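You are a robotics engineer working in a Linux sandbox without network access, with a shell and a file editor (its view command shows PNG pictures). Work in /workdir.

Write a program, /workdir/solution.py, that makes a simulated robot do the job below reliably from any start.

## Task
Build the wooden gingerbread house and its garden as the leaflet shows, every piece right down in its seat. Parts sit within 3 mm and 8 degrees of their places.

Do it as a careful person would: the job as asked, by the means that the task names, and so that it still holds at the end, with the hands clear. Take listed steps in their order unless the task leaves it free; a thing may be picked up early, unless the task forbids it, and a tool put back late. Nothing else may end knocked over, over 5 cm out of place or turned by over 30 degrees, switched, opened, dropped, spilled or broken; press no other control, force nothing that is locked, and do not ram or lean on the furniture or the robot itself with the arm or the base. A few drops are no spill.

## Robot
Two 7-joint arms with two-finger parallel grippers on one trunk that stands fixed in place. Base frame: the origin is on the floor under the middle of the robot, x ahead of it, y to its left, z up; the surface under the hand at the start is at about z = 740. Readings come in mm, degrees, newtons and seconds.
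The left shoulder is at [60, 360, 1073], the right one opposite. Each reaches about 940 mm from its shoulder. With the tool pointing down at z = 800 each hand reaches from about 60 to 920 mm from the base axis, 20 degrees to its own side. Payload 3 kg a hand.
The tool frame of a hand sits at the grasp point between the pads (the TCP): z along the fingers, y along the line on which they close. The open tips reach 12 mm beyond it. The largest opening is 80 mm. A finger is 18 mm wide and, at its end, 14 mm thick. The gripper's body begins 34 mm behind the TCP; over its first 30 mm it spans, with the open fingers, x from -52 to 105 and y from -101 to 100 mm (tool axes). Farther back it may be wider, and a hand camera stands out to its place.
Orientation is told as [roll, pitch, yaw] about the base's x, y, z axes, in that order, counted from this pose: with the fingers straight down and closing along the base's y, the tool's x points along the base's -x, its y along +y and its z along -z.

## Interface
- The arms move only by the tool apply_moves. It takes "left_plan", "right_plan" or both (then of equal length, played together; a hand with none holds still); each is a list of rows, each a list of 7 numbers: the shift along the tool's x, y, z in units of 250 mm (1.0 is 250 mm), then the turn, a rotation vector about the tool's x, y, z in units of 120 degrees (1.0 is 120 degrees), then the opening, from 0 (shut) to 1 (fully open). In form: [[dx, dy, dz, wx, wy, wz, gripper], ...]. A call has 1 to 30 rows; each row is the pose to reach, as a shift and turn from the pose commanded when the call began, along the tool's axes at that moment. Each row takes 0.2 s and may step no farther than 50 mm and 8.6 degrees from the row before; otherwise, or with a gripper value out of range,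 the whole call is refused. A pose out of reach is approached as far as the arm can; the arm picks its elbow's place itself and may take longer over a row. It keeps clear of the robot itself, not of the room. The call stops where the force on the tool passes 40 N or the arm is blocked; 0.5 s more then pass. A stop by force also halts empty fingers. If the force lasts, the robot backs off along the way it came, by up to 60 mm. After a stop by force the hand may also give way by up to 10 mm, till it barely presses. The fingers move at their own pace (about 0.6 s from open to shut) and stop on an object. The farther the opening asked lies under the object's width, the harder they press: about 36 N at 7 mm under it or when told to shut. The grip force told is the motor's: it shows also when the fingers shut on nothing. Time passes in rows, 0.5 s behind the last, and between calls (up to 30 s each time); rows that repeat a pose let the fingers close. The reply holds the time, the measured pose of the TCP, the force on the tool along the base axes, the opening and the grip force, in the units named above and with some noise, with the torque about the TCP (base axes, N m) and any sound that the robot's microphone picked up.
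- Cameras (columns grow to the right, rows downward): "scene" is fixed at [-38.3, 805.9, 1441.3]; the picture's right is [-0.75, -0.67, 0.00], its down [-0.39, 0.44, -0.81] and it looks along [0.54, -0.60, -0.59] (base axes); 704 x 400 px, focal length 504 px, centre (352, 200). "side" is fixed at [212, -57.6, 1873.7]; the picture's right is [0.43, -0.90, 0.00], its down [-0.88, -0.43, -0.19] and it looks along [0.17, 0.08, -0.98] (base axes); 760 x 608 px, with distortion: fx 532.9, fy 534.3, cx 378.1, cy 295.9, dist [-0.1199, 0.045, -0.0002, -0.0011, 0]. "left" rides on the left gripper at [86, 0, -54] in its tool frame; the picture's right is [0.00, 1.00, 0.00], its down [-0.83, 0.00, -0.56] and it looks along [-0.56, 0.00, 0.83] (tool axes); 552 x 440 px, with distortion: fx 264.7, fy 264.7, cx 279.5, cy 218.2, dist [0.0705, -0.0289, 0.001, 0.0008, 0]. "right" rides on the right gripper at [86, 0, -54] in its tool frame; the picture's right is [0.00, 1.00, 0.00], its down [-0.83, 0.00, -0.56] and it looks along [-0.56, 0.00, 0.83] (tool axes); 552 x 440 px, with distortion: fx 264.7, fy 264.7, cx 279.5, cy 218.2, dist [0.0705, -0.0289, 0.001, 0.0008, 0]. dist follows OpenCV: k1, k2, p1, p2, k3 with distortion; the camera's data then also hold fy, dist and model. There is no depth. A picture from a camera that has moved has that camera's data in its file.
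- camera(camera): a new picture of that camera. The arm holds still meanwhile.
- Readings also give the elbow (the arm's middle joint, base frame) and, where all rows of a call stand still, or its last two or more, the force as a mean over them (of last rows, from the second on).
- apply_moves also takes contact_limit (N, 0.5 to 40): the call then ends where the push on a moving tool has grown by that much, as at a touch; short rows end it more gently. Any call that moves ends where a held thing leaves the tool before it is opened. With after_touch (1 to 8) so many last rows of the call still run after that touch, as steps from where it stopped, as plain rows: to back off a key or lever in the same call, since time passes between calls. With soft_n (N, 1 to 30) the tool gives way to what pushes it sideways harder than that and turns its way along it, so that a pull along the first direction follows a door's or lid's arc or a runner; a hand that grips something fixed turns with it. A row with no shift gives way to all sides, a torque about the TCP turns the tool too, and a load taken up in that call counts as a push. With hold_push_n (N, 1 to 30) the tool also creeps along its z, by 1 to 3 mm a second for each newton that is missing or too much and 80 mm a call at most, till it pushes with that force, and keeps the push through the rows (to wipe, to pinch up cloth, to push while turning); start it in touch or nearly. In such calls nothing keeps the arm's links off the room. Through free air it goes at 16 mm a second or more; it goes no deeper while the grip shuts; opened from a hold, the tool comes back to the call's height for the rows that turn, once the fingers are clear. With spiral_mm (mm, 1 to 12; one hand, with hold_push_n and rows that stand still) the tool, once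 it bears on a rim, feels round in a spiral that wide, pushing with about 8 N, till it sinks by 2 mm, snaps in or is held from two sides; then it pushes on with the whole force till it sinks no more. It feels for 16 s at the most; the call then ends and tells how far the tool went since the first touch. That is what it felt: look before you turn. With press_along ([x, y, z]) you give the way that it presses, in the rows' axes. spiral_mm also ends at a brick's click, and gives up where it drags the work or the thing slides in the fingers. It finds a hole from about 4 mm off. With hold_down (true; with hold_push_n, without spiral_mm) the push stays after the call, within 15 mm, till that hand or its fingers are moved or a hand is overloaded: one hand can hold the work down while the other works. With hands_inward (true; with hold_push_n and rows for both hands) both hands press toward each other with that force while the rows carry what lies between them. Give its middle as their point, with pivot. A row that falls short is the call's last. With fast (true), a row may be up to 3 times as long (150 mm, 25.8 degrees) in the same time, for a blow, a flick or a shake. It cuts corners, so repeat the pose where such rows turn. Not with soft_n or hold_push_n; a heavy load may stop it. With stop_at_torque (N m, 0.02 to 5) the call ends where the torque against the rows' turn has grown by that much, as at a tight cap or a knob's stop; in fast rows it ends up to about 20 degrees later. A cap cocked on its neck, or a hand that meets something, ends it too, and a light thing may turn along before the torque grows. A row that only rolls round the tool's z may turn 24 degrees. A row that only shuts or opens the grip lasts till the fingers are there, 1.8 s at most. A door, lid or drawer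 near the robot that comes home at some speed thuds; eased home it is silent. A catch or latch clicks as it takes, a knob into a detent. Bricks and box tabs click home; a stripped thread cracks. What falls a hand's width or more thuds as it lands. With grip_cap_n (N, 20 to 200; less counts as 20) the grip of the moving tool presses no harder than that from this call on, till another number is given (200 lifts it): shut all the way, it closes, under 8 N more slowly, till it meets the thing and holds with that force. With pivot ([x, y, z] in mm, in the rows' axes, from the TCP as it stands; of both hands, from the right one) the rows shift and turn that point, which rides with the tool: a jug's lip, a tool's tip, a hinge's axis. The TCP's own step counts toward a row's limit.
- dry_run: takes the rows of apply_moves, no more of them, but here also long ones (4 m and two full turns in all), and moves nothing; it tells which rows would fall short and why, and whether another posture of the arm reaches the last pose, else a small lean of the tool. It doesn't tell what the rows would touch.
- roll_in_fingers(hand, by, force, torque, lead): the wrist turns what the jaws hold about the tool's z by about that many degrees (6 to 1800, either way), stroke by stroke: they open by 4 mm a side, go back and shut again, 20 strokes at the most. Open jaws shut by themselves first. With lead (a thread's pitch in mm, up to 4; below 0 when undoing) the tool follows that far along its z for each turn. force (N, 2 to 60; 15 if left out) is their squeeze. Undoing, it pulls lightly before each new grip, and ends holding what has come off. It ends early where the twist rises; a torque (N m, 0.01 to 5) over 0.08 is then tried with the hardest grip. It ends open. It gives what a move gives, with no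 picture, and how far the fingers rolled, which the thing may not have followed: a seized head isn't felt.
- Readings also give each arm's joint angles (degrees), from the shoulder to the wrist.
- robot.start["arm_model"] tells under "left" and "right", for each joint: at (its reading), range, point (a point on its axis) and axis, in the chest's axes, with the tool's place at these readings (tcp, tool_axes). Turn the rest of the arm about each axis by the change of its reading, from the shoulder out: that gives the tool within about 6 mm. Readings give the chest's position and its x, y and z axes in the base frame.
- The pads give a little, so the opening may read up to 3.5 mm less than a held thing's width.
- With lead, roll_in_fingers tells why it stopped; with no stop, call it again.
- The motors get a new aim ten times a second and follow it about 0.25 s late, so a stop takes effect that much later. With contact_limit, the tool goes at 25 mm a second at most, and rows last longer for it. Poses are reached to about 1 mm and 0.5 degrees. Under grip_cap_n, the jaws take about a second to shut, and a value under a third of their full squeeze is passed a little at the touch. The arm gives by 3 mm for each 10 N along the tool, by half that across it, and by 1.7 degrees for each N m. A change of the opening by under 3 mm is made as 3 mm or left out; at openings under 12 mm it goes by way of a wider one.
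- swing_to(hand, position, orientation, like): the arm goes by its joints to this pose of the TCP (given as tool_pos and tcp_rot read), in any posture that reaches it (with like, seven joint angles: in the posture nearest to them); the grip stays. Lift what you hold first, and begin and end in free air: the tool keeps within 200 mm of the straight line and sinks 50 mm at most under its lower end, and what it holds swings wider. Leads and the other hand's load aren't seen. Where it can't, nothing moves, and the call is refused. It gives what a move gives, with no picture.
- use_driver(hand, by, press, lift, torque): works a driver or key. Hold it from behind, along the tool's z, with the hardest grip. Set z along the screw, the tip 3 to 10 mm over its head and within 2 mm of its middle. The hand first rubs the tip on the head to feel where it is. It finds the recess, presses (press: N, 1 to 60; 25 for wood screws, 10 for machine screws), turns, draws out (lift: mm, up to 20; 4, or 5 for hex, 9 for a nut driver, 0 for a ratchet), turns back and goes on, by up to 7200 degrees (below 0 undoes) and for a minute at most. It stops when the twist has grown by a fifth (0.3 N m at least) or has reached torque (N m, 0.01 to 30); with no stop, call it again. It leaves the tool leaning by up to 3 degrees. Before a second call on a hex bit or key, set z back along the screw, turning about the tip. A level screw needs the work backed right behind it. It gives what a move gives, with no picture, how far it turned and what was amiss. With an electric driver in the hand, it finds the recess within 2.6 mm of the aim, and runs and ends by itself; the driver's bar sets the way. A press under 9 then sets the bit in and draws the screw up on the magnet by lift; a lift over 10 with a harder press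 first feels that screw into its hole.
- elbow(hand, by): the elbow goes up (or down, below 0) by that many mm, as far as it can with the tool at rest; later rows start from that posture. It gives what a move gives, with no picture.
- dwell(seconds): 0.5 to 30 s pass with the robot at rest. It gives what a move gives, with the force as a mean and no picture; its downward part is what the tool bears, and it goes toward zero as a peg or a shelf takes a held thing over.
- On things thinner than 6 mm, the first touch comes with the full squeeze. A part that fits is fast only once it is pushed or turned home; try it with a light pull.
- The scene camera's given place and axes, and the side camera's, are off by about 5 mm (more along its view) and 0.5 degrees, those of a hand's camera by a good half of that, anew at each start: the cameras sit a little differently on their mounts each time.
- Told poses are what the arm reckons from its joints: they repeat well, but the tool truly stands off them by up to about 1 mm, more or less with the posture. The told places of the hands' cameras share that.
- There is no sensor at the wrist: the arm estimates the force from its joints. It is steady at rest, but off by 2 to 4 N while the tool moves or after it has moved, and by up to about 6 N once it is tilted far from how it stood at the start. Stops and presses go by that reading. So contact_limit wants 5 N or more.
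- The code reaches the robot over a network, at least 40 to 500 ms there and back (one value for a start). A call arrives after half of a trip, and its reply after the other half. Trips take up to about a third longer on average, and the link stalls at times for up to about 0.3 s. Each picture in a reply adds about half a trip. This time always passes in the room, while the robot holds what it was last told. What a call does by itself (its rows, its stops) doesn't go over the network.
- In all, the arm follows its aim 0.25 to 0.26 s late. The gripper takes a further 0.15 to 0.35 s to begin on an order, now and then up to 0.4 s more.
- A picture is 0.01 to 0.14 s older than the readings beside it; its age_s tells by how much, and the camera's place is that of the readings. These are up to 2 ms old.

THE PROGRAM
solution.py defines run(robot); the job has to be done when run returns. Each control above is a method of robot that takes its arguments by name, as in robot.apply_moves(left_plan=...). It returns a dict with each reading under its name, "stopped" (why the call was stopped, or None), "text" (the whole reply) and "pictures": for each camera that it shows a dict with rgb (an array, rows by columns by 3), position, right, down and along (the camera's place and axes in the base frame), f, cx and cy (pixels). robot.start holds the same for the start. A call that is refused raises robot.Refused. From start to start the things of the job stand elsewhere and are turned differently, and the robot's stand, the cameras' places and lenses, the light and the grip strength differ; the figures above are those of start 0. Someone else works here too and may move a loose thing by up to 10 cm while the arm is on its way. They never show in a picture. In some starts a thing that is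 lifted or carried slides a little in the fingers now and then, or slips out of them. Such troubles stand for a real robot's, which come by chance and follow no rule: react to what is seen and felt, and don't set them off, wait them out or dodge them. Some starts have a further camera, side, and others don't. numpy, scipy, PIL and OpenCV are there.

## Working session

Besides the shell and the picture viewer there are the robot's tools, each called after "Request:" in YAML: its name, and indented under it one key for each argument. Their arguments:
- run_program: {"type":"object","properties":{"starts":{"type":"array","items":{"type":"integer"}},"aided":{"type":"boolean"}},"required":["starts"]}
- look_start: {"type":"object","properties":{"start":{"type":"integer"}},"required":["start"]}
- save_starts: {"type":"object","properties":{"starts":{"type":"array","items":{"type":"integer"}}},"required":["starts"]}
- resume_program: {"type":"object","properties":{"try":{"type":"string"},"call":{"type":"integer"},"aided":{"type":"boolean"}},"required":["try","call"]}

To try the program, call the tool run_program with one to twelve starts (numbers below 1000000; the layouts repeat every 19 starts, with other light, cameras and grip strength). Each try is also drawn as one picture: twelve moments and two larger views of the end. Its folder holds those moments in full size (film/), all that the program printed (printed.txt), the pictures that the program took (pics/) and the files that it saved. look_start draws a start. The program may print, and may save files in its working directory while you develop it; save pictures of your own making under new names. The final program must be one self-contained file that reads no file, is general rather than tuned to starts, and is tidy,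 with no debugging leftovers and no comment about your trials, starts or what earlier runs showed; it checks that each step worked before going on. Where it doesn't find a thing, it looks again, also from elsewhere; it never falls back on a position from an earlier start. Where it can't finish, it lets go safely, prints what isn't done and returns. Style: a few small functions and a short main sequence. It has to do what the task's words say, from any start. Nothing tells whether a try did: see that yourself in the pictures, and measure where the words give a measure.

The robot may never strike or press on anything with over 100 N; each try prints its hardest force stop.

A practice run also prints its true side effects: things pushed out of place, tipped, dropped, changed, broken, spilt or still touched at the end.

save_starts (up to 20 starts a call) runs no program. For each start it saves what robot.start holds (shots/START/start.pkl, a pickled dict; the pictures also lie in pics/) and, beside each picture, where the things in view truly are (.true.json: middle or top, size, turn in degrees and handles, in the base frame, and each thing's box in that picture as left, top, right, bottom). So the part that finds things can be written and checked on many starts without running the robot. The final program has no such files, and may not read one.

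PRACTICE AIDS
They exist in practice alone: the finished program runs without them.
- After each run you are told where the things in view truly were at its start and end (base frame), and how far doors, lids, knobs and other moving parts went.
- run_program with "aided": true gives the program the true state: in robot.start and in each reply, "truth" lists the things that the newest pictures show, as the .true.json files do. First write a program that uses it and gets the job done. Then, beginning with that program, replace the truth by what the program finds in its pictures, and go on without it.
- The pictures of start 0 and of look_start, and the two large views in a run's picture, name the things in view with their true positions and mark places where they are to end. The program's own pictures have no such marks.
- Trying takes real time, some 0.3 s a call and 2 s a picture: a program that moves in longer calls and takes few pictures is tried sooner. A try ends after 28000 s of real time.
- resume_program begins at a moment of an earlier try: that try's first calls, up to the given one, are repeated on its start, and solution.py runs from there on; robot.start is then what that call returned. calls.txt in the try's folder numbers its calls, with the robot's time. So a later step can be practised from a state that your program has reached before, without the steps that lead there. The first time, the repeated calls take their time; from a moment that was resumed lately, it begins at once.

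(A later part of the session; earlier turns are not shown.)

```bash
cd /workdir/dev; cat p1_geo.py p2_models.py
```

```text
"""Builds the wooden gingerbread house and its garden in the leaflet's order.

Lengths are in mm and angles in degrees; poses are 4 x 4 matrices in the base frame unless named otherwise.
"""
import collections
import contextlib
import copy
import dataclasses
import functools
import itertools

import cv2
import numpy as np
from scipy.ndimage import maximum_filter1d
from scipy.spatial import ConvexHull
from scipy.spatial.transform import Rotation

X, Y, Z = np.eye(3)
RANDOM = np.random.default_rng(0)


class Trouble(Exception):
    """A step did not work out."""


class Slip(Trouble):
    """A held part is no longer in the fingers."""


# ---------------------------------------------------------------- poses and solids

def pose(position=(0, 0, 0), rotation=None):
    result = np.eye(4)
    result[:3, 3] = position
    if rotation is not None:
        result[:3, :3] = rotation
    return result


def shift(x=0.0, y=0.0, z=0.0):
    return pose((x, y, z))


def turn(axis, degrees):
    return pose(rotation=cv2.Rodrigues(np.radians(degrees) * np.asarray(axis, float))[0])


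def inverse(frame):
    return pose(-frame[:3, :3].T @ frame[:3, 3], frame[:3, :3].T)


def apply(frame, points):
    return points @ frame[:3, :3].T + frame[:3, 3]


def twist(frame):
    """The shift and the rotation vector of a pose."""
    return np.r_[frame[:3, 3], Rotation.from_matrix(frame[:3, :3]).as_rotvec(degrees=True)]


def untwist(six):
    return shift(*six[:3]) @ turn(six[3:], 1)


def unit(vectors):
    return vectors / (np.linalg.norm(vectors, axis=-1, keepdims=True) + 1e-12)


def dot(a, b):
    return np.einsum('...i,...i->...', a, b)


def box(xs, ys, zs):
    return np.array(list(itertools.product(*[(-s, s) if np.isscalar(s) else s for s in (xs, ys, zs)])), float)


def slab(outline, half=3.0):
    """A plate with this outline in x and z."""
    return np.array([(x, y, z) for x, z in outline for y in (-half, half)], float)


def circle(x, y, radius, corners=24):
    angles = np.arange(corners) * 2 * np.pi / corners
    return np.c_[x + radius * np.cos(angles), y + radius * np.sin(angles)]


def rectangle(x, y, half_x, half_y):
    return np.array([(-1, -1), (1, -1), (1, 1), (-1, 1)]) * (half_x, half_y) + (x, y)


def lathe(profile):
    return np.array([(*point, z) for radius, z in profile for point in circle(0, 0, radius)])


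def dome(radius, foot, top):
    return lathe([(radius, foot)] + [(radius * np.cos(a), top - radius + radius * np.sin(a))
                                     for a in np.radians([0, 18, 36, 54, 72, 86])])


def peg(half_x, half_y, length, chamfer=1.0):
    return np.r_[box(half_x, half_y, (chamfer - length, 0)), box(half_x - chamfer, half_y - chamfer, (-length, 0))]


class Solids:
    """A union of convex bodies, each given by its corners."""

    def __init__(self, bodies):
        self.hulls = [ConvexHull(corners) for corners in bodies]
        planes = [np.unique(hull.equations.round(5) + 0.0, axis=0) for hull in self.hulls]
        self.planes = np.concatenate(planes)
        self.first = np.cumsum([0] + [len(p) for p in planes[:-1]])
        self.corners = np.concatenate([hull.points[hull.vertices] for hull in self.hulls])
        self.middle = (self.corners.min(0) + self.corners.max(0)) / 2
        self.radius = np.linalg.norm(self.corners - self.middle, axis=1).max()

    def distances(self, points):
        """Each point's distance from each body, below zero inside."""
        return np.maximum.reduceat(points @ self.planes[:, :3].T + self.planes[:, 3], self.first, axis=1)

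    def entry(self, eye, points, margin=-0.15):
        """After what share of the way from the eye to each point these bodies, grown by the margin, are met; else 1."""
        rays = points - eye
        share = np.clip(dot(self.middle - eye, rays) / dot(rays, rays), 0, 1)
        near = np.linalg.norm(eye + rays * share[:, None] - self.middle, axis=1) < self.radius + 3
        rate = rays[near] @ self.planes[:, :3].T + 1e-9
        cross = -(self.planes[:, :3] @ eye + self.planes[:, 3] - margin) / rate
        enter = np.maximum.reduceat(np.where(rate < 0, cross, 0), self.first, axis=1)
        leave = np.minimum.reduceat(np.where(rate > 0, cross, 1), self.first, axis=1)
        result = np.ones(len(points))
        result[near] = np.where(enter < leave, enter, 1).min(1, initial=1)
        return result


class Shape(Solids):
    """Coloured bodies and the marks on them, with points spread over their faces and edges.

    A mark is (frame, outline, sign): an anticlockwise outline in that frame's x-y plane, with
    sign 1 where its inside is the lighter and -1 where it is the darker.
    """

    def __init__(self, bodies, marks=(), step=2.0):
        super().__init__([corners for _, corners in bodies])
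        self.step = step
        faces = [self._face_points(k, colour) for k, (colour, _) in enumerate(bodies)]
        self.points, self.normals, self.colours = map(np.concatenate, zip(*faces))
        edges = [self._edge_points(k) for k in range(len(bodies))] + [self._mark_points(*mark) for mark in marks]
        self.edges, self.tangents, self.left, self.right, self.signs = map(np.concatenate, zip(*edges))
        self.steps, self.colour = np.full(len(self.edges), step), np.bincount(self.colours).argmax()
        self.cloud = np.r_[self.corners, self.edges[self.signs == 0], self.points]
        self.cloud = self.cloud[np.unique(np.round(self.cloud / 3), axis=0, return_index=True)[1]]

    def resting(self, down):
        """The pose in which the shape rests on the plane z = 0 with about this side down."""
        centre = np.average([hull.points.mean(0) for hull in self.hulls], 0, [hull.volume for hull in self.hulls])
        planes = ConvexHull(self.corners).equations
        depths = -(planes[:, :3] @ centre + planes[:, 3])
        face = np.argmax(planes[:, :3] @ down / depths)
        rotation = Rotation.align_vectors([-Z], [planes[face, :3]])[0].as_matrix()
        return pose(depths[face] * Z - rotation @ centre, rotation)

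    def marks_near(self, point, radius):
        """This shape with no edges but those of the marks round that point."""
        result, keep = copy.copy(self), (self.signs != 0) & (np.linalg.norm(self.edges - point, axis=1) < radius)
        for name in ('edges', 'tangents', 'left', 'right', 'signs', 'steps'):
            setattr(result, name, getattr(self, name)[keep])
        return result

    def _others(self, k, points):
        return np.delete(self.distances(points), k, axis=1).min(1, initial=9)

    def _face_points(self, k, colour):
        hull = self.hulls[k]
        triangles = hull.points[hull.simplices]
        areas = np.linalg.norm(np.cross(triangles[:, 1] - triangles[:, 0], triangles[:, 2] - triangles[:, 0]), axis=1)
        faces = RANDOM.choice(len(areas), int(hull.area / (2 * self.step) ** 2) + 1, p=areas / areas.sum())
        points = np.einsum('nk,nki->ni', RANDOM.dirichlet([1, 1, 1], len(faces)), triangles[faces])
        normals = hull.equations[faces, :3]
        keep = self._others(k, points + 0.1 * normals) > 0
        return points[keep], normals[keep], np.full(keep.sum(), colour)

    def _along(self, a, b):
        count = max(1, round(np.linalg.norm(b - a) / self.step))
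        return [(a + (b - a) * (i + 0.5) / count, unit(b - a)) for i in range(count)]

    def _edge_points(self, k):
        hull, rows = self.hulls[k], []
        for face, (corners, neighbours) in enumerate(zip(hull.simplices, hull.neighbors)):
            for opposite, other in enumerate(neighbours):
                left, right = hull.equations[[face, other], :3]
                if other > face and left @ right < 0.9999:
                    ends = hull.points[np.delete(corners, opposite)]
                    rows += [(*sample, left, right) for sample in self._along(*ends)]
        points, tangents, left, right = map(np.array, zip(*rows))
        keep = self._others(k, points) > -0.05
        for face, other in ((left, right), (right, left)):
            beyond = points + 0.3 * unit(other - face * dot(face, other)[:, None])
            keep &= (self._others(k, beyond - 0.1 * face) > 0) | (self._others(k, beyond + 0.1 * face) < 0)
        return points[keep], tangents[keep], left[keep], right[keep], np.zeros(keep.sum())

    def _mark_points(self, frame, outline, sign):
        corners = apply(frame, np.c_[outline, np.zeros(len(outline))])
        rows = [sample for a, b in zip(corners, np.roll(corners, -1, 0)) for sample in self._along(a, b)]
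        points, tangents = map(np.array, zip(*rows))
        normals = np.tile(frame[:3, 2], (len(points), 1))
        return points, tangents, normals, normals, np.full(len(points), float(sign))


class Assembly(Shape):
    """Shapes that move as one, each given with its pose in the whole."""

    def __init__(self, members):
        Solids.__init__(self, [apply(frame, hull.points) for shape, frame in members for hull in shape.hulls])
        self.colour = members[0][0].colour
        for names, carry in ((('points', 'edges', 'cloud'), apply),
                             (('normals', 'tangents', 'left', 'right'), lambda frame, rows: rows @ frame[:3, :3].T),
                             (('colours', 'signs', 'steps'), lambda frame, rows: rows)):
            for name in names:
                setattr(self, name, np.concatenate([carry(frame, getattr(shape, name)) for shape, frame in members]))


# ---------------------------------------------------------------- the kit

TABLE_Z = 740.0
DECK = 18.0                     # thickness of the base board, the tray and the rack
SLOPE = 35.0                    # of the roof
WHITE, WOOD, BROWN, ICED, RED, PINK, GREEN, BLACK = range(8)
CHROMAS = np.array([            # of these colours: log r/g and log b/g against the table's top, and their spread
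    (0.2, -0.21, 0.1), (0.36, -0.46, 0.1), (0.6, -0.62, 0.16), (0.44, -0.32, 0.17),
    (1.1, -0.27, 0.32), (0.7, 0.0, 0.3), (-0.55, -0.55, 0.32)])
HALF_TURNS = [turn(Z, a) for a in (0, 180)]
QUARTER_TURNS = [turn(Z, a) for a in (0, 90, 180, 270)]
FACES = [turn(Z, a) @ shift(y=-3) @ turn(X, 90) for a in (0, 180)]


def mirrored(corners):
    return [corners, corners * (-1, 1, 1)]


def post_shape():
    column = np.r_[box((3.4, 10), (3.4, 10), (0, 68.5)), box((4.9, 10), (4.9, 10), (0, 70))]
    return Shape([(WHITE, box(5, 5, (0, 70))), (WHITE, peg(6, 6, 12))]
                 + [(WHITE, apply(quarter, column)) for quarter in QUARTER_TURNS])


def wall_shape():
    plate = slab([(-37.5, 0), (37.5, 0), (39.5, 2), (39.5, 86), (-39.5, 86), (-39.5, 2)])
    dots = [circle(x, z, 2.4, 8) for x in np.arange(-4, 5) * 7.0 for z in (7.5, 77)]
    window = rectangle(0, 45, 19.8, 17.4)
    return Shape([(BROWN, plate)], [(face, mark, 1) for face in FACES for mark in [*dots, window]])


def gable_shape():
    bodies = [slab([(-47.5, 0), (47.5, 0), (49.5, 2), (49.5, 72), (-49.5, 72), (-49.5, 2)]), box(7.4, 3, (72, 119.3))]
    bodies += mirrored(slab([(7.4, 72), (86.6, 72), (7.4, 127.5)]))
    bodies += mirrored(slab([(77.6, 72), (90, 72), (90, 81.2), (83.1, 86), (77.6, 78.3)]))
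    dots = [circle(side * (14.1 + 7.05 * k), 117.5 - 4.93 * k, 2.4, 8) for k in range(9) for side in (-1, 1)]
    dots += [circle(0, 84.5, 12.2), circle(-30, 30, 4, 12), circle(30, 30, 4, 12)]
    return Shape([(BROWN, body) for body in bodies], [(face, mark, 1) for face in FACES for mark in dots])


def beam_shape():
    keel = np.r_[box(7, 41.5, (-3, 0)), box(7, 39.5, (-6, 0))]
    return Shape([(WHITE, box(7, 60, (0, 20))), (WHITE, keel)], [(shift(z=20), rectangle(0, 0, 3.85, 3.85), -1)])


def roof_shape():
    keel = np.r_[box(30, 41.5, (-3, 0)), box(30, 39.5, (-6, 0))]
    rings = [(shift(z=6), circle(x, y, radius, 16), sign) for x in np.arange(-31.5, 32, 21) for y in range(-50, 51, 20)
             for radius, sign in ((9.5, 1), (8.1, -1))]
    return Shape([(ICED, box(42, 60, (0, 6))), (ICED, keel), (RED, dome(9, 6, 26))], rings, 2.5)


def chimney_shape():
    rounding = (1.2, 28), (2, 29.2), (2, 33.8), (1.2, 35)
    cap = np.array([(*point, z) for x, y in rectangle(0, 0, 10, 10) for radius, z in rounding
                    for point in circle(x, y, radius, 8)])
    return Shape([(RED, box(10, 10, (0.5, 28.5))), (WHITE, cap), (WHITE, peg(3.5, 3.5, 11.5) + 0.5 * Z)], step=1.5)


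def lollipop_shape():
    disc = apply(shift(z=62) @ turn(X, 90), lathe([(17, -5), (17, 5)]))
    return Shape([(PINK, disc), (WHITE, box(3.5, 3.5, (0, 46))), (WHITE, peg(3.5, 3.5, 12))], step=1.5)


def gumdrop_shape():
    body = lathe([(9, 0.45), (9, 11.8), (8.2, 14.6), (7, 17), (4.7, 18.9), (2.2, 20.2)])
    return Shape([(GREEN, body), (WOOD, lathe([(2.6, -12), (4.05, -11.55), (4.05, 0.45)]))], step=1.5)


def fence_shape():
    pickets = [slab([(x - 5.5, 16), (x + 5.5, 16), (x + 5.5, 28), (x, 34), (x - 5.5, 28)])
               for x in (-22.5, -7.5, 7.5, 22.5)]
    return Shape([(RED, body) for body in [box(28, 3, (0, 16)), peg(20, 3, 12)] + pickets], step=1.5)


def deck_shape(colour, outline, holes):
    plate = np.array([(*point, z) for point in outline for z in (-DECK, 0)])
    return Shape([(colour, plate)], [(pose(), hole, -1) for hole in holes], 3.0)


HOLES = {'post': rectangle(0, 0, 6.35, 6.35), 'lollipop': rectangle(0, 0, 3.85, 3.85),
         'chimney': rectangle(0, 0, 3.85, 3.85), 'gumdrop': circle(0, 0, 4.35, 12),
         'fence': rectangle(0, 0, 20.35, 3.35), 'wall': rectangle(0, 0, 39.85, 3.35),
         'gable': rectangle(0, 0, 49.85, 3.35)}
ROOF_SEAT = shift(7.4, 0, 127.5) @ turn(Y, SLOPE) @ shift(x=43.2)
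SEATS = {      # on the base board, in the leaflet's order; the garden lies toward -y
    'post': [shift(x, y) for y in (80, -10) for x in (-55, 55)],
    'wall': [shift(x, 35) @ turn(Z, 90) for x in (-55, 55)],
    'gable': [shift(0, y) for y in (80, -10)],
    'beam': [shift(0, 35, 119.3)],
    'roof': [shift(0, 35) @ half @ ROOF_SEAT for half in HALF_TURNS],
    'chimney': [shift(0, 35, 139.3)],
    'lollipop': [shift(x, -45) for x in (-106, 106)],
    'gumdrop': [shift(x, y) for y in (-47, -83) for x in (-27, 27)],
    'fence': [shift(x, -87) for x in (-88, 88)]}
ORDER = list(SEATS)
TRAY_SEATS = {'post': [shift(x, 35) for x in (-90, -30, 30, 90)], 'lollipop': [shift(x, 105) for x in (-50, 50)],
              'fence': [shift(x, -35) for x in (-75, 75)], 'chimney': [shift(0, -35)],
              'gumdrop': [shift(x, -105) for x in (-90, -30, 30, 90)]}
RACK_SEATS = {'wall': [shift(0, y, -13) for y in (-75, -25)], 'gable': [shift(0, y, -13) for y in (25, 75)]}


def holes(seats, kinds):
    return [HOLES[kind] + seat[:2, 3] for kind in kinds for seat in seats[kind]]


def board_shape():
    outline = np.concatenate([circle(x, y, 12) for x, y in rectangle(0, 0, 118, 93)])
    return deck_shape(WHITE, outline, holes(SEATS, ('post', 'lollipop', 'gumdrop', 'fence')))


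def leaflet_shape():
    sheet, foot = apply(turn(X, 60), box(210, (0, 297), (-1, 0))), box(210, (4, 190), (0, 2))
    return Shape([(WHITE, sheet), (WHITE, foot)], step=6.0)


SHAPES = {'post': post_shape(), 'wall': wall_shape(), 'gable': gable_shape(), 'beam': beam_shape(),
          'roof': roof_shape(), 'chimney': chimney_shape(), 'lollipop': lollipop_shape(), 'gumdrop': gumdrop_shape(),
          'fence': fence_shape(), 'board': board_shape(), 'leaflet': leaflet_shape(),
          'tray': deck_shape(WOOD, rectangle(0, 0, 120, 135), holes(TRAY_SEATS, TRAY_SEATS)),
          'rack': deck_shape(WOOD, rectangle(0, 0, 62.5, 100), holes(RACK_SEATS, RACK_SEATS))}
STOCK = {      # what each deck holds before the work begins
    'board': [], 'tray': [(kind, seat) for kind in ('post', 'lollipop', 'fence') for seat in TRAY_SEATS[kind]],
    'rack': [(kind, seat) for kind in RACK_SEATS for seat in RACK_SEATS[kind]]}
FIXTURES, PLATES = ('tray', 'rack', 'board', 'leaflet'), ('wall', 'gable')
SYMMETRIES = {**dict.fromkeys(SEATS, HALF_TURNS), 'post': QUARTER_TURNS, 'chimney': QUARTER_TURNS,
              'gumdrop': [turn(Z, a) for a in range(0, 360, 10)]}
DOWN_SIDES = {**dict.fromkeys(('wall', 'gable', 'lollipop', 'fence'), [Y]),
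              **dict.fromkeys(('post', 'beam', 'chimney'), [-Z, X, Z]),
              'gumdrop': [-Z, X], 'roof': [-Z, Z + 0.5 * X, Z + 0.35 * Y]}
RESTS = {**{kind: np.array([SHAPES[kind].resting(side) for side in sides]) for kind, sides in DOWN_SIDES.items()},
         **dict.fromkeys(STOCK, shift(z=DECK)[None]), 'leaflet': pose()[None]}


# ---------------------------------------------------------------- the hand

OPEN = 80.0
DOWN = turn(Y, 180)             # the tool frame with the fingers straight down
MOUNT = shift(86, 0, -54) @ turn(Y, -34.2) @ turn(Z, 90)        # the hand's camera in the tool frame, as told
FINGER = Shape([(BLACK, box(9.3, (0, 14), (-7, 12))),
                (BLACK, np.r_[box(9.5, (8, 14), (-7, 0)), box(11, (12, 26), (-36, -22))])])
PALM = Shape([(BLACK, body) for body in (
    np.r_[box(22, 101, (-40, -34)), box(32, 104, (-112, -70))], box((-53, -28), 17, (-84, -43)),
    box(35, 92, (-152, -100)), slab([(73, -60), (92, -46), (110, -70), (90, -86)], 15),
    slab([(28, -86), (80, -68), (84, -78), (30, -99)], 7), lathe([(46, -100), (46, -295)]))], step=4.0)
WRIST = Solids([lathe([(42, -50), (55, -35), (55, 45)])[::2],      # z runs along the wrist's hinge, x toward the elbow
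                np.r_[lathe([(55, 40), (55, 105), (42, 132)])[::2], apply(turn(Y, 90), lathe([(57, 250)]))[::2]]])
PALM_FACE = Solids([box(22, 101, (-40, -34))])
PADS = Shape([(BLACK, apply(half, box(8.8, (39.8, 49), (-4.8, 9.9)))) for half in HALF_TURNS], step=1.0)   # when open


def finger_frames(width):
    return [half @ shift(y=width / 2) for half in HALF_TURNS]


def hand_bodies(width):
    return [(PALM, pose())] + [(FINGER, frame) for frame in finger_frames(width)]
```

```bash
cd /workdir/dev; cat -n p5_plan.py
```

```text
     1	# ---------------------------------------------------------------- things and grips
     2	
     3	class Thing:
     4	    """A deck, a part or a place for a part, with its pose relative to whatever carries it."""
     5	
     6	    def __init__(self, kind, local, carrier=None, depth=0.0):
     7	        self.kind, self.shape, self.local, self.carrier = kind, SHAPES[kind], local, carrier
     8	        self.depth = depth          # of a place: how far a part sinks into it
     9	        self.place = None           # of a part: the place that it is in
    10	        self.urgent = False         # of a part: others have been taken down to get at it
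    11	        self.misses = 0             # of a part: how often the fingers failed to get it
    12	
    13	    @property
    14	    def frame(self):
    15	        return self.carrier.frame @ self.local if self.carrier else self.local
    16	
    17	    @property
    18	    def middle(self):
    19	        return apply(self.frame, self.shape.middle)
    20	
    21	    def put(self, frame, carrier):
    22	        self.carrier, self.local = carrier, inverse(carrier.frame) @ frame if carrier else frame
    23	
    24	    @property
    25	    def way_out(self):
    26	        """The direction in which a part leaves this place, or the place that it is in."""
    27	        return unit((self.place or self).frame[:3, 2] + Z) if (self.place or self).depth else Z
    28	
    29	
    30	def nearest_twin(kind, frame, reference):
    31	    """Of the poses in which a part looks the same, the one that is turned least from the reference."""
    32	    twins = [frame @ twin for twin in SYMMETRIES[kind]]
    33	    return max(twins, key=lambda twin: np.trace(twin[:3, :3].T @ reference[:3, :3]))
    34	
    35	
    36	@dataclasses.dataclass(eq=False)
    37	class Grip:
    38	    frame: np.ndarray           # the tool's pose in the part's frame
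    39	    width: float
    40	    cost: float = 0.0
    41	    play: float = 0.25          # degrees by which the part may lean between the pads
    42	
    43	
    44	SPARE = 8.0                     # by which the fingers open wider than a part
    45	SHORT = 3.0                     # by which a part may be let fall into a spare hole
    46	ROUGH = 20.0                    # the play of a grip in which the part's pose is not known
    47	
    48	
    49	def upright_grips(width, z, tilts, xs=(0,), yaw=0, floor=-99, play=0.25, cost=0):
    50	    """Grips on an upright part, tilted about the line on which the fingers close; the tips stay above the floor."""
    51	    result = []
    52	    for x, tilt in itertools.product(xs, tilts):
    53	        tips = 12 * np.cos(np.radians(tilt)) + 9.3 * abs(np.sin(np.radians(tilt)))
    54	        frame = turn(Z, yaw) @ shift(x, 0, max(z, floor + 1.5 + tips)) @ turn(Y, tilt) @ DOWN
    55	        result.append(Grip(frame, width, cost + (x / 20) ** 2, play))
    56	    return result
    57	
    58	
    59	LEANS = (-50, -40, -25, -10, 0, 10, 25, 40, 50)
    60	TILTS = (-50, -40, -33, -28, -15, 0, 15, 30, 40, 45, 49, 55, 62)
    61	UPRIGHT_GRIPS = {
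    62	    'post': upright_grips(20, 59, LEANS),
    63	    'wall': upright_grips(6, 81, (-35, -25, -15, 0, 15, 25, 35), (-26, -13, 0, 13, 26)),
    64	    'gable': upright_grips(6, 108, LEANS[1:-1]) + upright_grips(6, 104, LEANS[1:-1], (-24, 24)),
    65	    'beam': upright_grips(14, 13, LEANS[1:-1], (-20, 0, 20), 90) + upright_grips(14, 13, LEANS, (-40, 40), 90),
    66	    'roof': [grip for yaw in range(0, 180, 30)
    67	             for grip in upright_grips(18, 0, range(-30, 31, 15), yaw=yaw, floor=6, play=2)],
    68	    'chimney': upright_grips(24, 30, LEANS),
    69	    'lollipop': upright_grips(10, 67, LEANS),
    70	    'gumdrop': upright_grips(18, 0, (-43, -40, -37, -20, 0, 20, 40, 55), floor=0),
    71	    'fence': upright_grips(56, 18, LEANS, yaw=90) + upright_grips(6, 22, LEANS)
    72	    + upright_grips(56, 29, range(-35, 36, 7), yaw=90, cost=3)}
    73	
    74	
    75	def pinches(axis, width, *points):
    76	    """Lines on which the fingers can close on a part, each as (point, direction, width), with their twins."""
    77	    lines = [(np.array(point, float), np.array(axis, float)) for point in points]
    78	    lines += [(point * (-1, -1, 1), axis * (-1, -1, 1)) for point, axis in lines if point[0] or point[1]]
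    79	    return [(point, axis, width) for point, axis in lines]
    80	
    81	
    82	PINCHES = {
    83	    'post': pinches(Y, 20, (0, 0, 59), (0, 0, 35), (0, 0, 12)),
    84	    'wall': pinches(Y, 6, (0, 0, 77), (28, 0, 77), (30, 0, 43), (28, 0, 10), (0, 0, 10))
    85	    + pinches(X, 79, (0, 0, 72), (0, 0, 43), (0, 0, 15)),
    86	    'gable': pinches(Y, 6, (0, 0, 108), (24, 0, 104), (50, 0, 86), (76, 0, 79), (39, 0, 36), (38, 0, 10), (0, 0, 10))
    87	    + pinches(Z, 14, (82, 0, 79)),
    88	    'beam': pinches(X, 14, (0, 0, 10), (0, 40, 10)) + pinches(Z, 26, (0, 0, 7), (0, 25, 7)),
    89	    'roof': [pinch for yaw in range(0, 180, 30) for pinch in pinches(turn(Z, yaw)[:3, 0], 18, (0, 0, 17))]
    90	    + pinches(X, 60, (0, 0, -3), (0, 25, -3)) + pinches(Z, 6, (0, 52, 3), (30, 52, 3), (-30, 52, 3))
    91	    + pinches(Z, 12, (24, 25, 0), (24, -25, 0)),
    92	    'chimney': pinches(Y, 24, (0, 0, 29)) + pinches(Y, 20, (0, 0, 12)) + pinches(Y, 7, (0, 0, -7))
    93	    + pinches(Z, 46, (0, 0, 12)),
    94	    'lollipop': pinches(Y, 10, (0, 0, 65)) + pinches(X, 34, (0, 0, 62)) + pinches(X, 7, (0, 0, 25))
    95	    + pinches(Y, 7, (0, 0, 25)),
    96	    'gumdrop': pinches(Y, 18, (0, 0, 7), (0, 0, 12)) + pinches(Y, 8, (0, 0, -10)) + pinches(Z, 32, (0, 0, 4)),
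    97	    'fence': pinches(Y, 6, (0, 0, 14), (18, 0, 14)) + pinches(X, 56, (0, 0, 18), (0, 0, 8))}
    98	
    99	
   100	@functools.cache
   101	def fingers(opening):
   102	    return Solids([apply(frame, hull.points) for frame in finger_frames(opening) for hull in FINGER.hulls])
   103	
   104	
   105	def pinch_poses(line, toward):
   106	    """The two poses of the tool that close on this line and point as nearly as they can toward that direction."""
   107	    point, axis = line
   108	    along = unit(toward - axis * (toward @ axis))
   109	    return [pose(point, np.c_[np.cross(axis, along), axis, along]) @ half for half in HALF_TURNS]
   110	
   111	
   112	def drawn_back(tool, width, room):
   113	    """Draws the tool back, so that a corner of the pads grips, till the tips are clear; also tells how far."""
   114	    corner = np.array([-7.9 * np.clip(4 * tool[2, 0], -1, 1), 0, 10.4])
   115	    for share in (0, 0.3, 0.5, 0.6, 0.7, 0.8, 0.9, 0.95, 1):
   116	        if room.clearance(fingers(width + SPARE), tool @ shift(*-share * corner), 3) > (1.6 if share < 0.85 else 0.75):
   117	            return tool @ shift(*-share * corner), share
   118	    return None, 1
   119	
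   120	
   121	def fitted_grips(kind, frame, room):
   122	    """Grips on a part that lies in this pose."""
   123	    result = []
   124	    twin = frame @ min(SYMMETRIES[kind], key=lambda twin: abs((frame @ twin)[2, 1]).round(2))
   125	    for point, axis, width in PINCHES[kind]:
   126	        line = apply(twin, point), twin[:3, :3] @ axis
   127	        for upright, tilt in itertools.product(pinch_poses(line, -Z) if abs(line[1][2]) < 0.8 else [], TILTS):
   128	            tool, share = drawn_back(upright @ turn(Y, tilt), width, room)
   129	            if tool is not None:
   130	                result.append(Grip(inverse(frame) @ tool, width, 1 + share + 2 * (width > 70), 2))
   131	    return result
   132	
   133	
   134	def rough_grips(part, room, bearing):
   135	    """Grips from all sides across a part, which turns somehow as the fingers close on it."""
   136	    cloud, widest, result = apply(part.frame, part.shape.cloud), 25 if part.kind in PLATES else 72, []
   137	    points = np.unique([part.shape.middle] + [point for point, _, _ in PINCHES[part.kind]], axis=0)
   138	    for point, yaw, tilt in itertools.product(apply(part.frame, points), range(0, 360, 15), (-30, 0, 25, 45)):
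   139	        tool = pose(point, bearing[:3, :3]) @ turn(Z, yaw) @ turn(Y, tilt) @ DOWN
   140	        local = apply(inverse(tool), cloud)
   141	        span = local[(np.abs(local[:, 0]) < 13) & (local[:, 2] < 14), 1]
   142	        width = int(np.ptp(span)) + 2
   143	        centred = tool @ shift(y=(span.min() + span.max()) / 2)
   144	        tool, share = drawn_back(centred, width, room) if width < widest else (None, 1)
   145	        if tool is not None:
   146	            lever = np.linalg.norm((point - part.middle)[:2])
   147	            result.append(Grip(inverse(part.frame) @ tool, width, share + width / 12 + lever / 25, ROUGH))
   148	    return result
   149	
   150	
   151	@functools.cache
   152	def usual_grips(kind):
   153	    """The grips for a part that stands, and those for one that lies on the table."""
   154	    lying = [shift(z=TABLE_Z) @ rest for rest in RESTS[kind] if abs(rest[2, 2]) < 0.5]
   155	    return sum((fitted_grips(kind, frame, Room([(SHAPES[kind], frame)])) for frame in lying), UPRIGHT_GRIPS[kind])
   156	
   157	
   158	# ---------------------------------------------------------------- free ways
   159	
   160	class Room:
   161	    """What a hand has to keep clear of: the table, and shapes each with its pose."""
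   162	
   163	    def __init__(self, solids):
   164	        clouds = [apply(frame, shape.cloud) for shape, frame in solids]
   165	        self.cloud = np.concatenate([np.zeros((1, 3)), *clouds]).T.astype(np.float32)
   166	        self.flats = [(shape, inverse(frame)) for shape, frame in solids if shape in map(SHAPES.get, FIXTURES)]
   167	
   168	    def clearance(self, solids, frame, enough=16):
   169	        corners = apply(frame, solids.corners)
   170	        low, high = corners.min(0) - enough, corners.max(0) + enough
   171	        near = self.cloud[:, ((self.cloud > low[:, None]) & (self.cloud < high[:, None])).all(0)].T
   172	        near = apply(inverse(frame), near)
   173	        near = near[((near > solids.corners.min(0) - enough) & (near < solids.corners.max(0) + enough)).all(1)]
   174	        return min(corners[:, 2].min() - TABLE_Z, solids.distances(near).min(initial=enough),
   175	                   *[shape.distances(apply(to_shape, corners)).min() for shape, to_shape in self.flats])
   176	
   177	    def crowding(self, tools, width, margin):
   178	        """The cost of passing through these poses with open fingers; infinite where the palm lacks that margin."""
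   179	        palm, tips = 12, 3.5
   180	        for tool in tools:
   181	            palm = min(palm, self.clearance(PALM, tool, max(palm, 0)))
   182	            tips = min(tips, self.clearance(fingers(width + SPARE), tool, tips))
   183	            if palm < margin or tips < 0.7:
   184	                return np.inf
   185	        return ((12 - palm) / 4) ** 2 + ((3.5 - tips) / 1.8) ** 2
   186	
   187	
   188	def slides_off(tool, way_out):
   189	    """Tells whether open fingers can leave a part in this direction."""
   190	    return abs(tool[:3, 1] @ way_out) < 0.1 and tool[:3, 2] @ way_out < -0.4
   191	
   192	
   193	def backed(tool, distance, way_out):
   194	    """The pose this far along the way by which an open hand comes to a part and leaves it."""
   195	    back = 0 if slides_off(tool, way_out) else min(distance, 25)
   196	    return shift(*(distance - back) * way_out) @ tool @ shift(z=-back)
   197	
   198	
   199	def strain(margins):
   200	    return np.where(margins > 2, (np.maximum(20 - margins, 0) / 9) ** 2, np.inf)
   201	
   202	
   203	def route(hand, room, end, load=None, start=None, straight=False):
   204	    """Poses that lead the hand to the end, with its load (a shape and its pose) over whatever stands on the way.
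   205	
   206	    Either every joint turns the direct way, or the hand goes straight.
   207	    """
   208	    start, first = (hand.frame, hand.joints) if start is None else (start, hand.chain.solve(start[None])[0][0])
   209	    six, last = twist(inverse(start) @ end), hand.chain.alike(hand.chain.solve(end[None])[0][0], first)
   210	    count = int(max(np.linalg.norm(six[:3]) / 33, np.linalg.norm(six[3:]) / 6.5, np.abs(last - first).max() / 9)) + 2
   211	    angles = np.linspace(first, last, count)
   212	    line = [start @ untwist(share * six) for share in np.linspace(0, 1, count)]
   213	    across = np.array([start, *(line if straight else hand.chain.forward(angles)[0])[1:-1], end])
   214	    across[:, 2, 3] = np.linspace(start[2, 3], end[2, 3], count)
   215	    movers = [(PALM, pose()), (fingers(round(max(hand.width, hand.opening))), pose())] + [load] * bool(load)
   216	
   217	    def free_height(tool, joints):
   218	        bodies = [(solids, tool @ local) for solids, local in movers] + [(WRIST, hand.chain.wrist(tool, joints))]
   219	        for lift in np.arange(0, 1170 - tool[2, 3], 12):
   220	            if all(room.clearance(solids, shift(z=lift) @ frame) >= 15 for solids, frame in bodies):
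   221	                return tool[2, 3] + lift
   222	        return tool[2, 3]
   223	
   224	    heights = maximum_filter1d(list(map(free_height, across, angles)), 3)
   225	    across[:, 2, 3] = np.minimum(np.maximum.accumulate(heights), np.maximum.accumulate(heights[::-1])[::-1])
   226	    return [*across, end]
   227	
   228	
   229	def sampled(poses, count=10):
   230	    return [poses[k] for k in np.linspace(0, len(poses) - 1, count).astype(int)]
   231	
   232	
   233	def viewpoint(point, distance, yaw, pitch):
   234	    """The tool's pose at which its camera looks at the point."""
   235	    tool = turn(Z, yaw) @ turn(Y, pitch) @ DOWN
   236	    return shift(*(point - apply(tool @ MOUNT, distance * Z))) @ tool
   237	
   238	
   239	# ---------------------------------------------------------------- planning how a part gets to its place
   240	
   241	Way = collections.namedtuple('Way', 'cost twin out')    # twin turns the part's frame for a grip; out is where to leave
   242	Leg = collections.namedtuple('Leg', 'cost hand grip start place end taker drags', defaults=[None, False])
   243	HEIGHTS = (0, 10, 25, 45, 70, 100)
   244	
   245	
   246	class Access:
   247	    """Rates the ways in which open fingers can come to a part at a place, and leave it."""
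   248	
   249	    def __init__(self, site, place, solids):
   250	        self.site, self.place = site, place
   251	        self.room, self.near = Room(solids), Room([*solids, (place.shape, place.frame)])
   252	        self.loose = place in site.things and not place.place
   253	        self.frames = shift(z=SHORT * (place in site.stores)) @ place.frame @ np.array(SYMMETRIES[place.kind])
   254	        self.cases, self.best_way, self.snags = map(functools.cache, (self._cases, self._best_way, self._snags))
   255	
   256	    def _cases(self, grip):
   257	        """For each twin of the part with which this grip keeps the hand above ground, its number and the tool."""
< truncated lines 258-262 >
... = tools[:, 2, 3] - 207 * tools[:, 2, 2]
   263	        free = (heights.min(1) > 0.7) & (tools[:, 2, 2] < 0.1) & (wrists > TABLE_Z + 110)
   264	        return [(grip, number, tools[number]) for number in np.flatnonzero(free)]
   265	
   266	    def _snags(self, out):
   267	        frames = [shift(*height * np.array(out)) @ self.place.frame for height in HEIGHTS[2:]]
   268	        return min(self.room.clearance(self.place.shape, frame, 1) for frame in frames) < -1.5
   269	
   270	    def _best_way(self, grip, number):
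   271	        tool, margin, ways = self.frames[number] @ grip.frame, self.site.margin, []
   272	        failures = sum(np.abs(twist(inverse(tool) @ failed)).max() < 9 for failed in self.site.failures)
   273	        for extra, out in ((0, self.place.way_out), (0.5, -tool[:3, 2]))[:1 + (self.loose and tool[2, 2] > -0.98)]:
   274	            cost = self.near.crowding([backed(tool, height, out) for height in HEIGHTS], grip.width, margin)
   275	            if cost < np.inf and not slides_off(tool, out):
   276	                lifted = [shift(*height * out) @ tool for height in HEIGHTS]
   277	                cost = max(cost, self.room.crowding(lifted, grip.width, margin))
   278	            cost += extra + 8 * (cost < np.inf and self.loose and self.snags(tuple(out.round(1))))
   279	            ways.append(Way(cost + 4 * failures, SYMMETRIES[self.place.kind][number], out))
   280	        return min(ways, key=lambda way: way.cost)
   281	
   282	
   283	def ways_to_hold(site, place, holds, solids):
   284	    """For each of these pairs of a hand and a grip, the best way to hold a part at this place, if there is one."""
   285	    access, result = Access(site, place, solids), {}
   286	    for hand in site.hands:
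   287	        cases = [case for holder, grip in holds if holder is hand for case in access.cases(grip)]
   288	        if not cases:
   289	            continue
   290	        tools = np.array([tool for _, _, tool in cases])
   291	        joints, margins = hand.chain.solve(tools)
   292	        costs = (np.degrees(np.arccos(np.minimum(-tools[:, 2, 2], 1))) / 30) ** 2 + strain(margins)
   293	        for k in np.argsort(costs):
   294	            grip, number, tool = cases[k]
   295	            least = result[hand, grip].cost if (hand, grip) in result else np.inf
   296	            if costs[k] < least and costs[k] + (way := access.best_way(grip, number)).cost < least:
   297	                gap = access.room.clearance(WRIST, hand.chain.wrist(tool, joints[k]), 40)
   298	                cost = costs[k] + way.cost + ((40 - gap) / 12) ** 2
   299	                if gap > 4 + site.margin and cost < least:
   300	                    result[hand, grip] = way._replace(cost=cost)
   301	    return result
   302	
   303	
   304	def ways_to_pick(site, part, solids, rough=False):
   305	    if part.carrier in site.hands:
   306	        held = dataclasses.replace(part.carrier.grip, frame=inverse(part.local), cost=0)
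   307	        return {(part.carrier, held): Way(0, pose(), Z)} if rough or held.play < ROUGH else {}
   308	    grips = UPRIGHT_GRIPS[part.kind] if part.frame[2, 2] > 0.5 else []
   309	    if not part.place:
   310	        room = Room([*solids, (part.shape, part.frame)])
   311	        if rough:
   312	            grips = rough_grips(part, room, site.decks['board'].frame)
   313	        else:
   314	            grips = grips + fitted_grips(part.kind, part.frame, room)
   315	    return ways_to_hold(site, part, list(itertools.product(site.hands, grips)), solids)
   316	
   317	
   318	def spare_holes(site, kind):
   319	    return [place for place in site.stores if place.kind == kind and site.is_empty(place)]
   320	
   321	
   322	def steady_rests(kind):
   323	    return [rest for rest in RESTS[kind] if rest[2, 2] > 0.9] if kind == 'roof' else \
   324	        [rest for rest in RESTS[kind] if abs(rest[2, 2]) < 0.5 or rest[2, 2] > 0.9 and kind == 'beam']
   325	
   326	
   327	def lowered(shape, frame, points):
   328	    """The shape turned as in this pose, over the origin and with the lowest of these points at z = 0."""
   329	    frame = pose(rotation=frame[:3, :3]) @ shift(*-shape.middle)
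   330	    return shift(z=-apply(frame, points)[:, 2].min()) @ frame
   331	
   332	
   333	def spare_spots(site, kind, rests, solids, count):
   334	    """Poses just above free spots of the table, in which a part rests in one of these ways; the roomiest first."""
   335	    room, spots = Room(solids), []
   336	    for x, y in RANDOM.uniform((site.bounds[0, 0] + 40, -550), (700, 550), (80 * count, 2)):
   337	        frame = shift(x, y, TABLE_Z + 2) @ turn(Z, RANDOM.uniform(0, 360)) @ rests[RANDOM.integers(len(rests))]
   338	        if len(spots) < 3 * count and site.on_table(apply(frame, SHAPES[kind].corners), 35).all():
   339	            if room.clearance(SHAPES[kind], shift(z=18) @ frame, 20) >= 19.9:
   340	                spots.append((room.clearance(SHAPES[kind], shift(z=60) @ frame, 62), Thing(kind, frame)))
   341	    return [spot for _, spot in sorted(spots, key=lambda pair: -pair[0])[:count]]
   342	
   343	
   344	def hands_apart(giver, taker):
   345	    """Tells whether two hands with these grips can come to a part and leave it without touching each other."""
   346	    other = inverse(giver.frame) @ taker.frame
   347	    if np.linalg.norm(other[:3, 3]) < 22 or other[2, 2] > 0.3:
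   348	        return False
   349	    room = Room([(shape, shift(z=1500) @ frame) for shape, frame in hand_bodies(giver.width + SPARE)])
   350	    return all(room.clearance(solids, shift(z=1500 + leave) @ other @ shift(z=-come)) > gap
   351	               for come, leave in ((0, 0), (30, 0), (70, 0), (0, 30), (0, 70))
   352	               for solids, gap in ((PALM, 14), (fingers(taker.width + SPARE), 5)))
   353	
   354	
   355	def meeting(room, giver, giver_grip, taker, taker_grip, shape):
   356	    """A pose in the air at which both hands reach a part with these grips, and its cost."""
   357	    count = 3000
   358	    frames = placed(Rotation.random(count, RANDOM).as_matrix(), np.tile(shape.middle, (count, 1)),
   359	                    RANDOM.uniform((380, -200, 900), (640, 200, 1080), (count, 3)))
   360	    ends = [(hand, frames @ grip.frame) for hand, grip in ((giver, giver_grip), (taker, taker_grip))]
   361	    costs = sum(4 * np.maximum(tools[:, 2, 2] + 0.5, 0) ** 2 + 4 * np.maximum(hand.sign * tools[:, 1, 2] + 0.4, 0) ** 2
   362	                for hand, tools in ends) + (frames[:, 2, 3] - 900) / 100
   363	    picks = np.argsort(costs)[:120]
   364	    costs = costs[picks] + sum(strain(hand.chain.solve(tools[picks] @ shift(z=-40))[1] - 5) for hand, tools in ends)
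   365	    for cost, k in sorted(zip(costs, picks))[:30]:
   366	        bodies = [(shape, frames[k])] + [(PALM, tools[k] @ shift(z=-back)) for _, tools in ends for back in (0, 80)]
   367	        if cost < np.inf and all(room.clearance(*body, 40) >= 40 for body in bodies):
   368	            if all(room.clearance(WRIST, hand.chain.wrist(tools[k], hand.chain.solve(tools[k][None])[0][0]), 30) >= 30
   369	                   for hand, tools in ends):
   370	                return frames[k], cost
   371	    return None, np.inf
   372	
   373	
   374	def handovers(part, start, onward, solids, count=5):
   375	    """Legs at whose end the other hand takes the part."""
   376	    pairs = [(way.cost + grip.cost + cost + 10, hand, grip, way, taker,
   377	              Grip(twin @ taken.frame, taken.width, 0, taken.play))
   378	             for (hand, grip), way in start.items() for (taker, taken), cost in onward.items() if taker is not hand
   379	             for twin in SYMMETRIES[part.kind][::len(SYMMETRIES[part.kind]) // 5 + 1]]
   380	    pairs.sort(key=lambda pair: pair[0] + 3 * (pair[2].frame[:3, 2] @ pair[5].frame[:3, 2]))
   381	    room, legs, possible = Room(solids), [], (pair for pair in pairs[:4000] if hands_apart(pair[2], pair[5]))
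   382	    for cost, hand, grip, way, taker, taken in itertools.islice(possible, 3 * count):
   383	        frame, extra = meeting(room, hand, grip, taker, taken, part.shape) if len(legs) < count else (None, np.inf)
   384	        if frame is not None:
   385	            legs.append(Leg(cost + extra, hand, grip, way, Thing(part.kind, frame), Way(0, pose(), Z), (taker, taken)))
   386	    return legs
   387	
   388	
   389	def plan(site, part, goal):
   390	    """The first leg of the easiest way to the goal: direct, or by a spare hole, a free spot or the other hand."""
   391	    solids, kind = site.solids(part), part.kind
   392	    start, onward, legs = ways_to_pick(site, part, solids), {}, []
   393	    detour = 16 if kind in PLATES else 6        # the rack's slots are tight and have no lead-in
   394	
   395	    def consider(place, grips):
   396	        ways = ways_to_hold(site, place, {*start, *onward, *itertools.product(site.hands, grips)}, solids)
   397	        exits = [ways[hold].cost + onward[hold] for hold in ways if hold in onward]
   398	        beyond = 0 if place is goal else detour + min(exits, default=np.inf)
   399	        for (hand, grip), way in ways.items() if beyond < np.inf else ():
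   400	            cost = way.cost + grip.cost + beyond
   401	            onward[hand, grip] = min(cost, onward.get((hand, grip), np.inf))
   402	            if (hand, grip) in start:
   403	                legs.append(Leg(cost + start[hand, grip].cost, hand, grip, start[hand, grip], place, way))
   404	
   405	    holes = [place for place in spare_holes(site, kind) if place is not goal]
   406	    for places, grips, margin in (([goal], UPRIGHT_GRIPS[kind], 10), (holes, UPRIGHT_GRIPS[kind], 22),
   407	                                  ([goal, *holes[:2]], usual_grips(kind), 22)):
   408	        for place in places if start else ():
   409	            consider(place, grips)
   410	        if not onward:
   411	            return None
   412	        if leg := first_in_reach(site, part, legs, min(onward.values()) + margin):
   413	            return leg
   414	    for place in spare_spots(site, kind, steady_rests(kind), solids, 24):
   415	        if len({leg.place for leg in legs if not leg.place.depth}) < 4:
   416	            consider(place, [])
   417	    return first_in_reach(site, part, legs + handovers(part, start, onward, solids), np.inf)
   418	
   419	
   420	def plan_away(site, part, holes=True):
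   421	    """A leg that takes a part to a spare hole or a free spot; failing all else in a rough grip, turned as it is."""
   422	    solids, kind = site.solids(part), part.kind
   423	    anyhow = [[lowered(part.shape, part.frame, part.shape.corners)]] * (not part.place)
   424	    if part.carrier in site.hands:
   425	        tips = apply(inverse(part.local), fingers(OPEN).corners)
   426	        anyhow.append([lowered(part.shape, DOWN @ part.local, np.r_[part.shape.corners, tips])])
   427	    for rough in (False, True)[:1 if part.place else 2]:
   428	        start = ways_to_pick(site, part, solids, rough)
   429	        start = dict(sorted(start.items(), key=lambda item: item[1].cost + item[0][1].cost)[:40])
   430	        for rests in ([None] * holes + [steady_rests(kind)]) * (not rough) + anyhow if start else ():
   431	            places = spare_spots(site, kind, rests, solids, 10) if rests else spare_holes(site, kind)
   432	            legs = [Leg(start[hand, grip].cost + grip.cost + way.cost, hand, grip, start[hand, grip], place, way)
   433	                    for place in places for (hand, grip), way in ways_to_hold(site, place, start, solids).items()]
   434	            if leg := first_in_reach(site, part, legs, np.inf):
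   435	                return leg
   436	    return None
   437	
   438	
   439	def drag_spots(site, part, room):
   440	    """Spots nearby to which a lying plate can be dragged without meeting anything; the nearest first."""
   441	    centre, moves = pose(part.middle), RANDOM.normal(size=(500, 6)) * (60, 60, 0, 0, 0, 30)
   442	    for six in sorted(moves[np.abs(moves[:, 5]) < 65], key=np.linalg.norm):
   443	        path = [centre @ untwist(share * six) @ inverse(centre) @ part.frame for share in np.linspace(0.1, 1, 8)]
   444	        middle = part.middle + six[:3]
   445	        end = rested(part.shape, path[-1], site.level_at(middle[None])[0])
   446	        if site.on_table(middle, 60) and end[2, 3] < middle[2] + 2 \
   447	                and all(room.clearance(part.shape, shift(z=2.5) @ frame, 1) > 0 for frame in [end, *path]):
   448	            yield Thing(part.kind, end)
   449	
   450	
   451	def plan_drag(site, part):
   452	    """A leg that drags a lying plate, under two fingertips, to a spot where it can be gripped."""
   453	    solids, up = site.solids(part), part.frame[:3, 1] * np.sign(part.frame[2, 1])
   454	    if part.kind not in PLATES or part.carrier or up[2] < 0.85:
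   455	        return None
   456	    face = inverse(part.frame) @ pose(part.middle + 3 * up, Rotation.align_vectors([up], [Z])[0].as_matrix())
   457	    grips = [Grip(face @ grip.frame, grip.width, 0, ROUGH) for yaw in range(0, 360, 20)
   458	             for grip in upright_grips(24, 0, (-25, 0, 25, 40), yaw=yaw, floor=1)]
   459	    start, legs = ways_to_hold(site, part, list(itertools.product(site.hands, grips)), solids), []
   460	    for number, spot in enumerate(itertools.islice(drag_spots(site, part, Room(solids)), 60 if start else 0)):
   461	        if len({leg.place for leg in legs}) > 5:
   462	            break
   463	        onward = [way.cost + grip.cost for (_, grip), way in ways_to_pick(site, spot, solids).items()]
   464	        for hold, way in ways_to_hold(site, spot, start, solids).items() if onward else ():
   465	            cost = start[hold].cost + way.cost + 2 * min(onward) + number / 6
   466	            legs.append(Leg(cost, *hold, start[hold], spot, way, drags=True))
   467	    return first_in_reach(site, part, legs, np.inf)
   468	
   469	
   470	def first_in_reach(site, part, legs, limit):
   471	    """The cheapest leg under the limit that the robot says it can follow; the others tried are taken off the list."""
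   472	    legs.sort(key=lambda leg: leg.cost)
   473	    for leg in [leg for leg in legs[:25] if leg.cost < limit]:
   474	        hand, poses, room = leg.hand, [], Room(site.solids(part))
   475	        site.park(site.other(hand))
   476	        stops = (part, leg.start, None), (leg.place, leg.end, (part.shape, inverse(leg.grip.frame)))
   477	        for place, way, load in stops[part.carrier is hand:]:
   478	            tool = place.frame @ way.twin @ leg.grip.frame
   479	            above = shift(*(max(place.depth, 25) + 55) * way.out) @ tool
   480	            poses += sampled(route(hand, room, above, load, poses[-1] if poses else None)[:-1]) + [tool, above]
   481	        if hand.reaches(poses):
   482	            return leg
   483	        del legs[0]
   484	    return None
   485	
   486	
```

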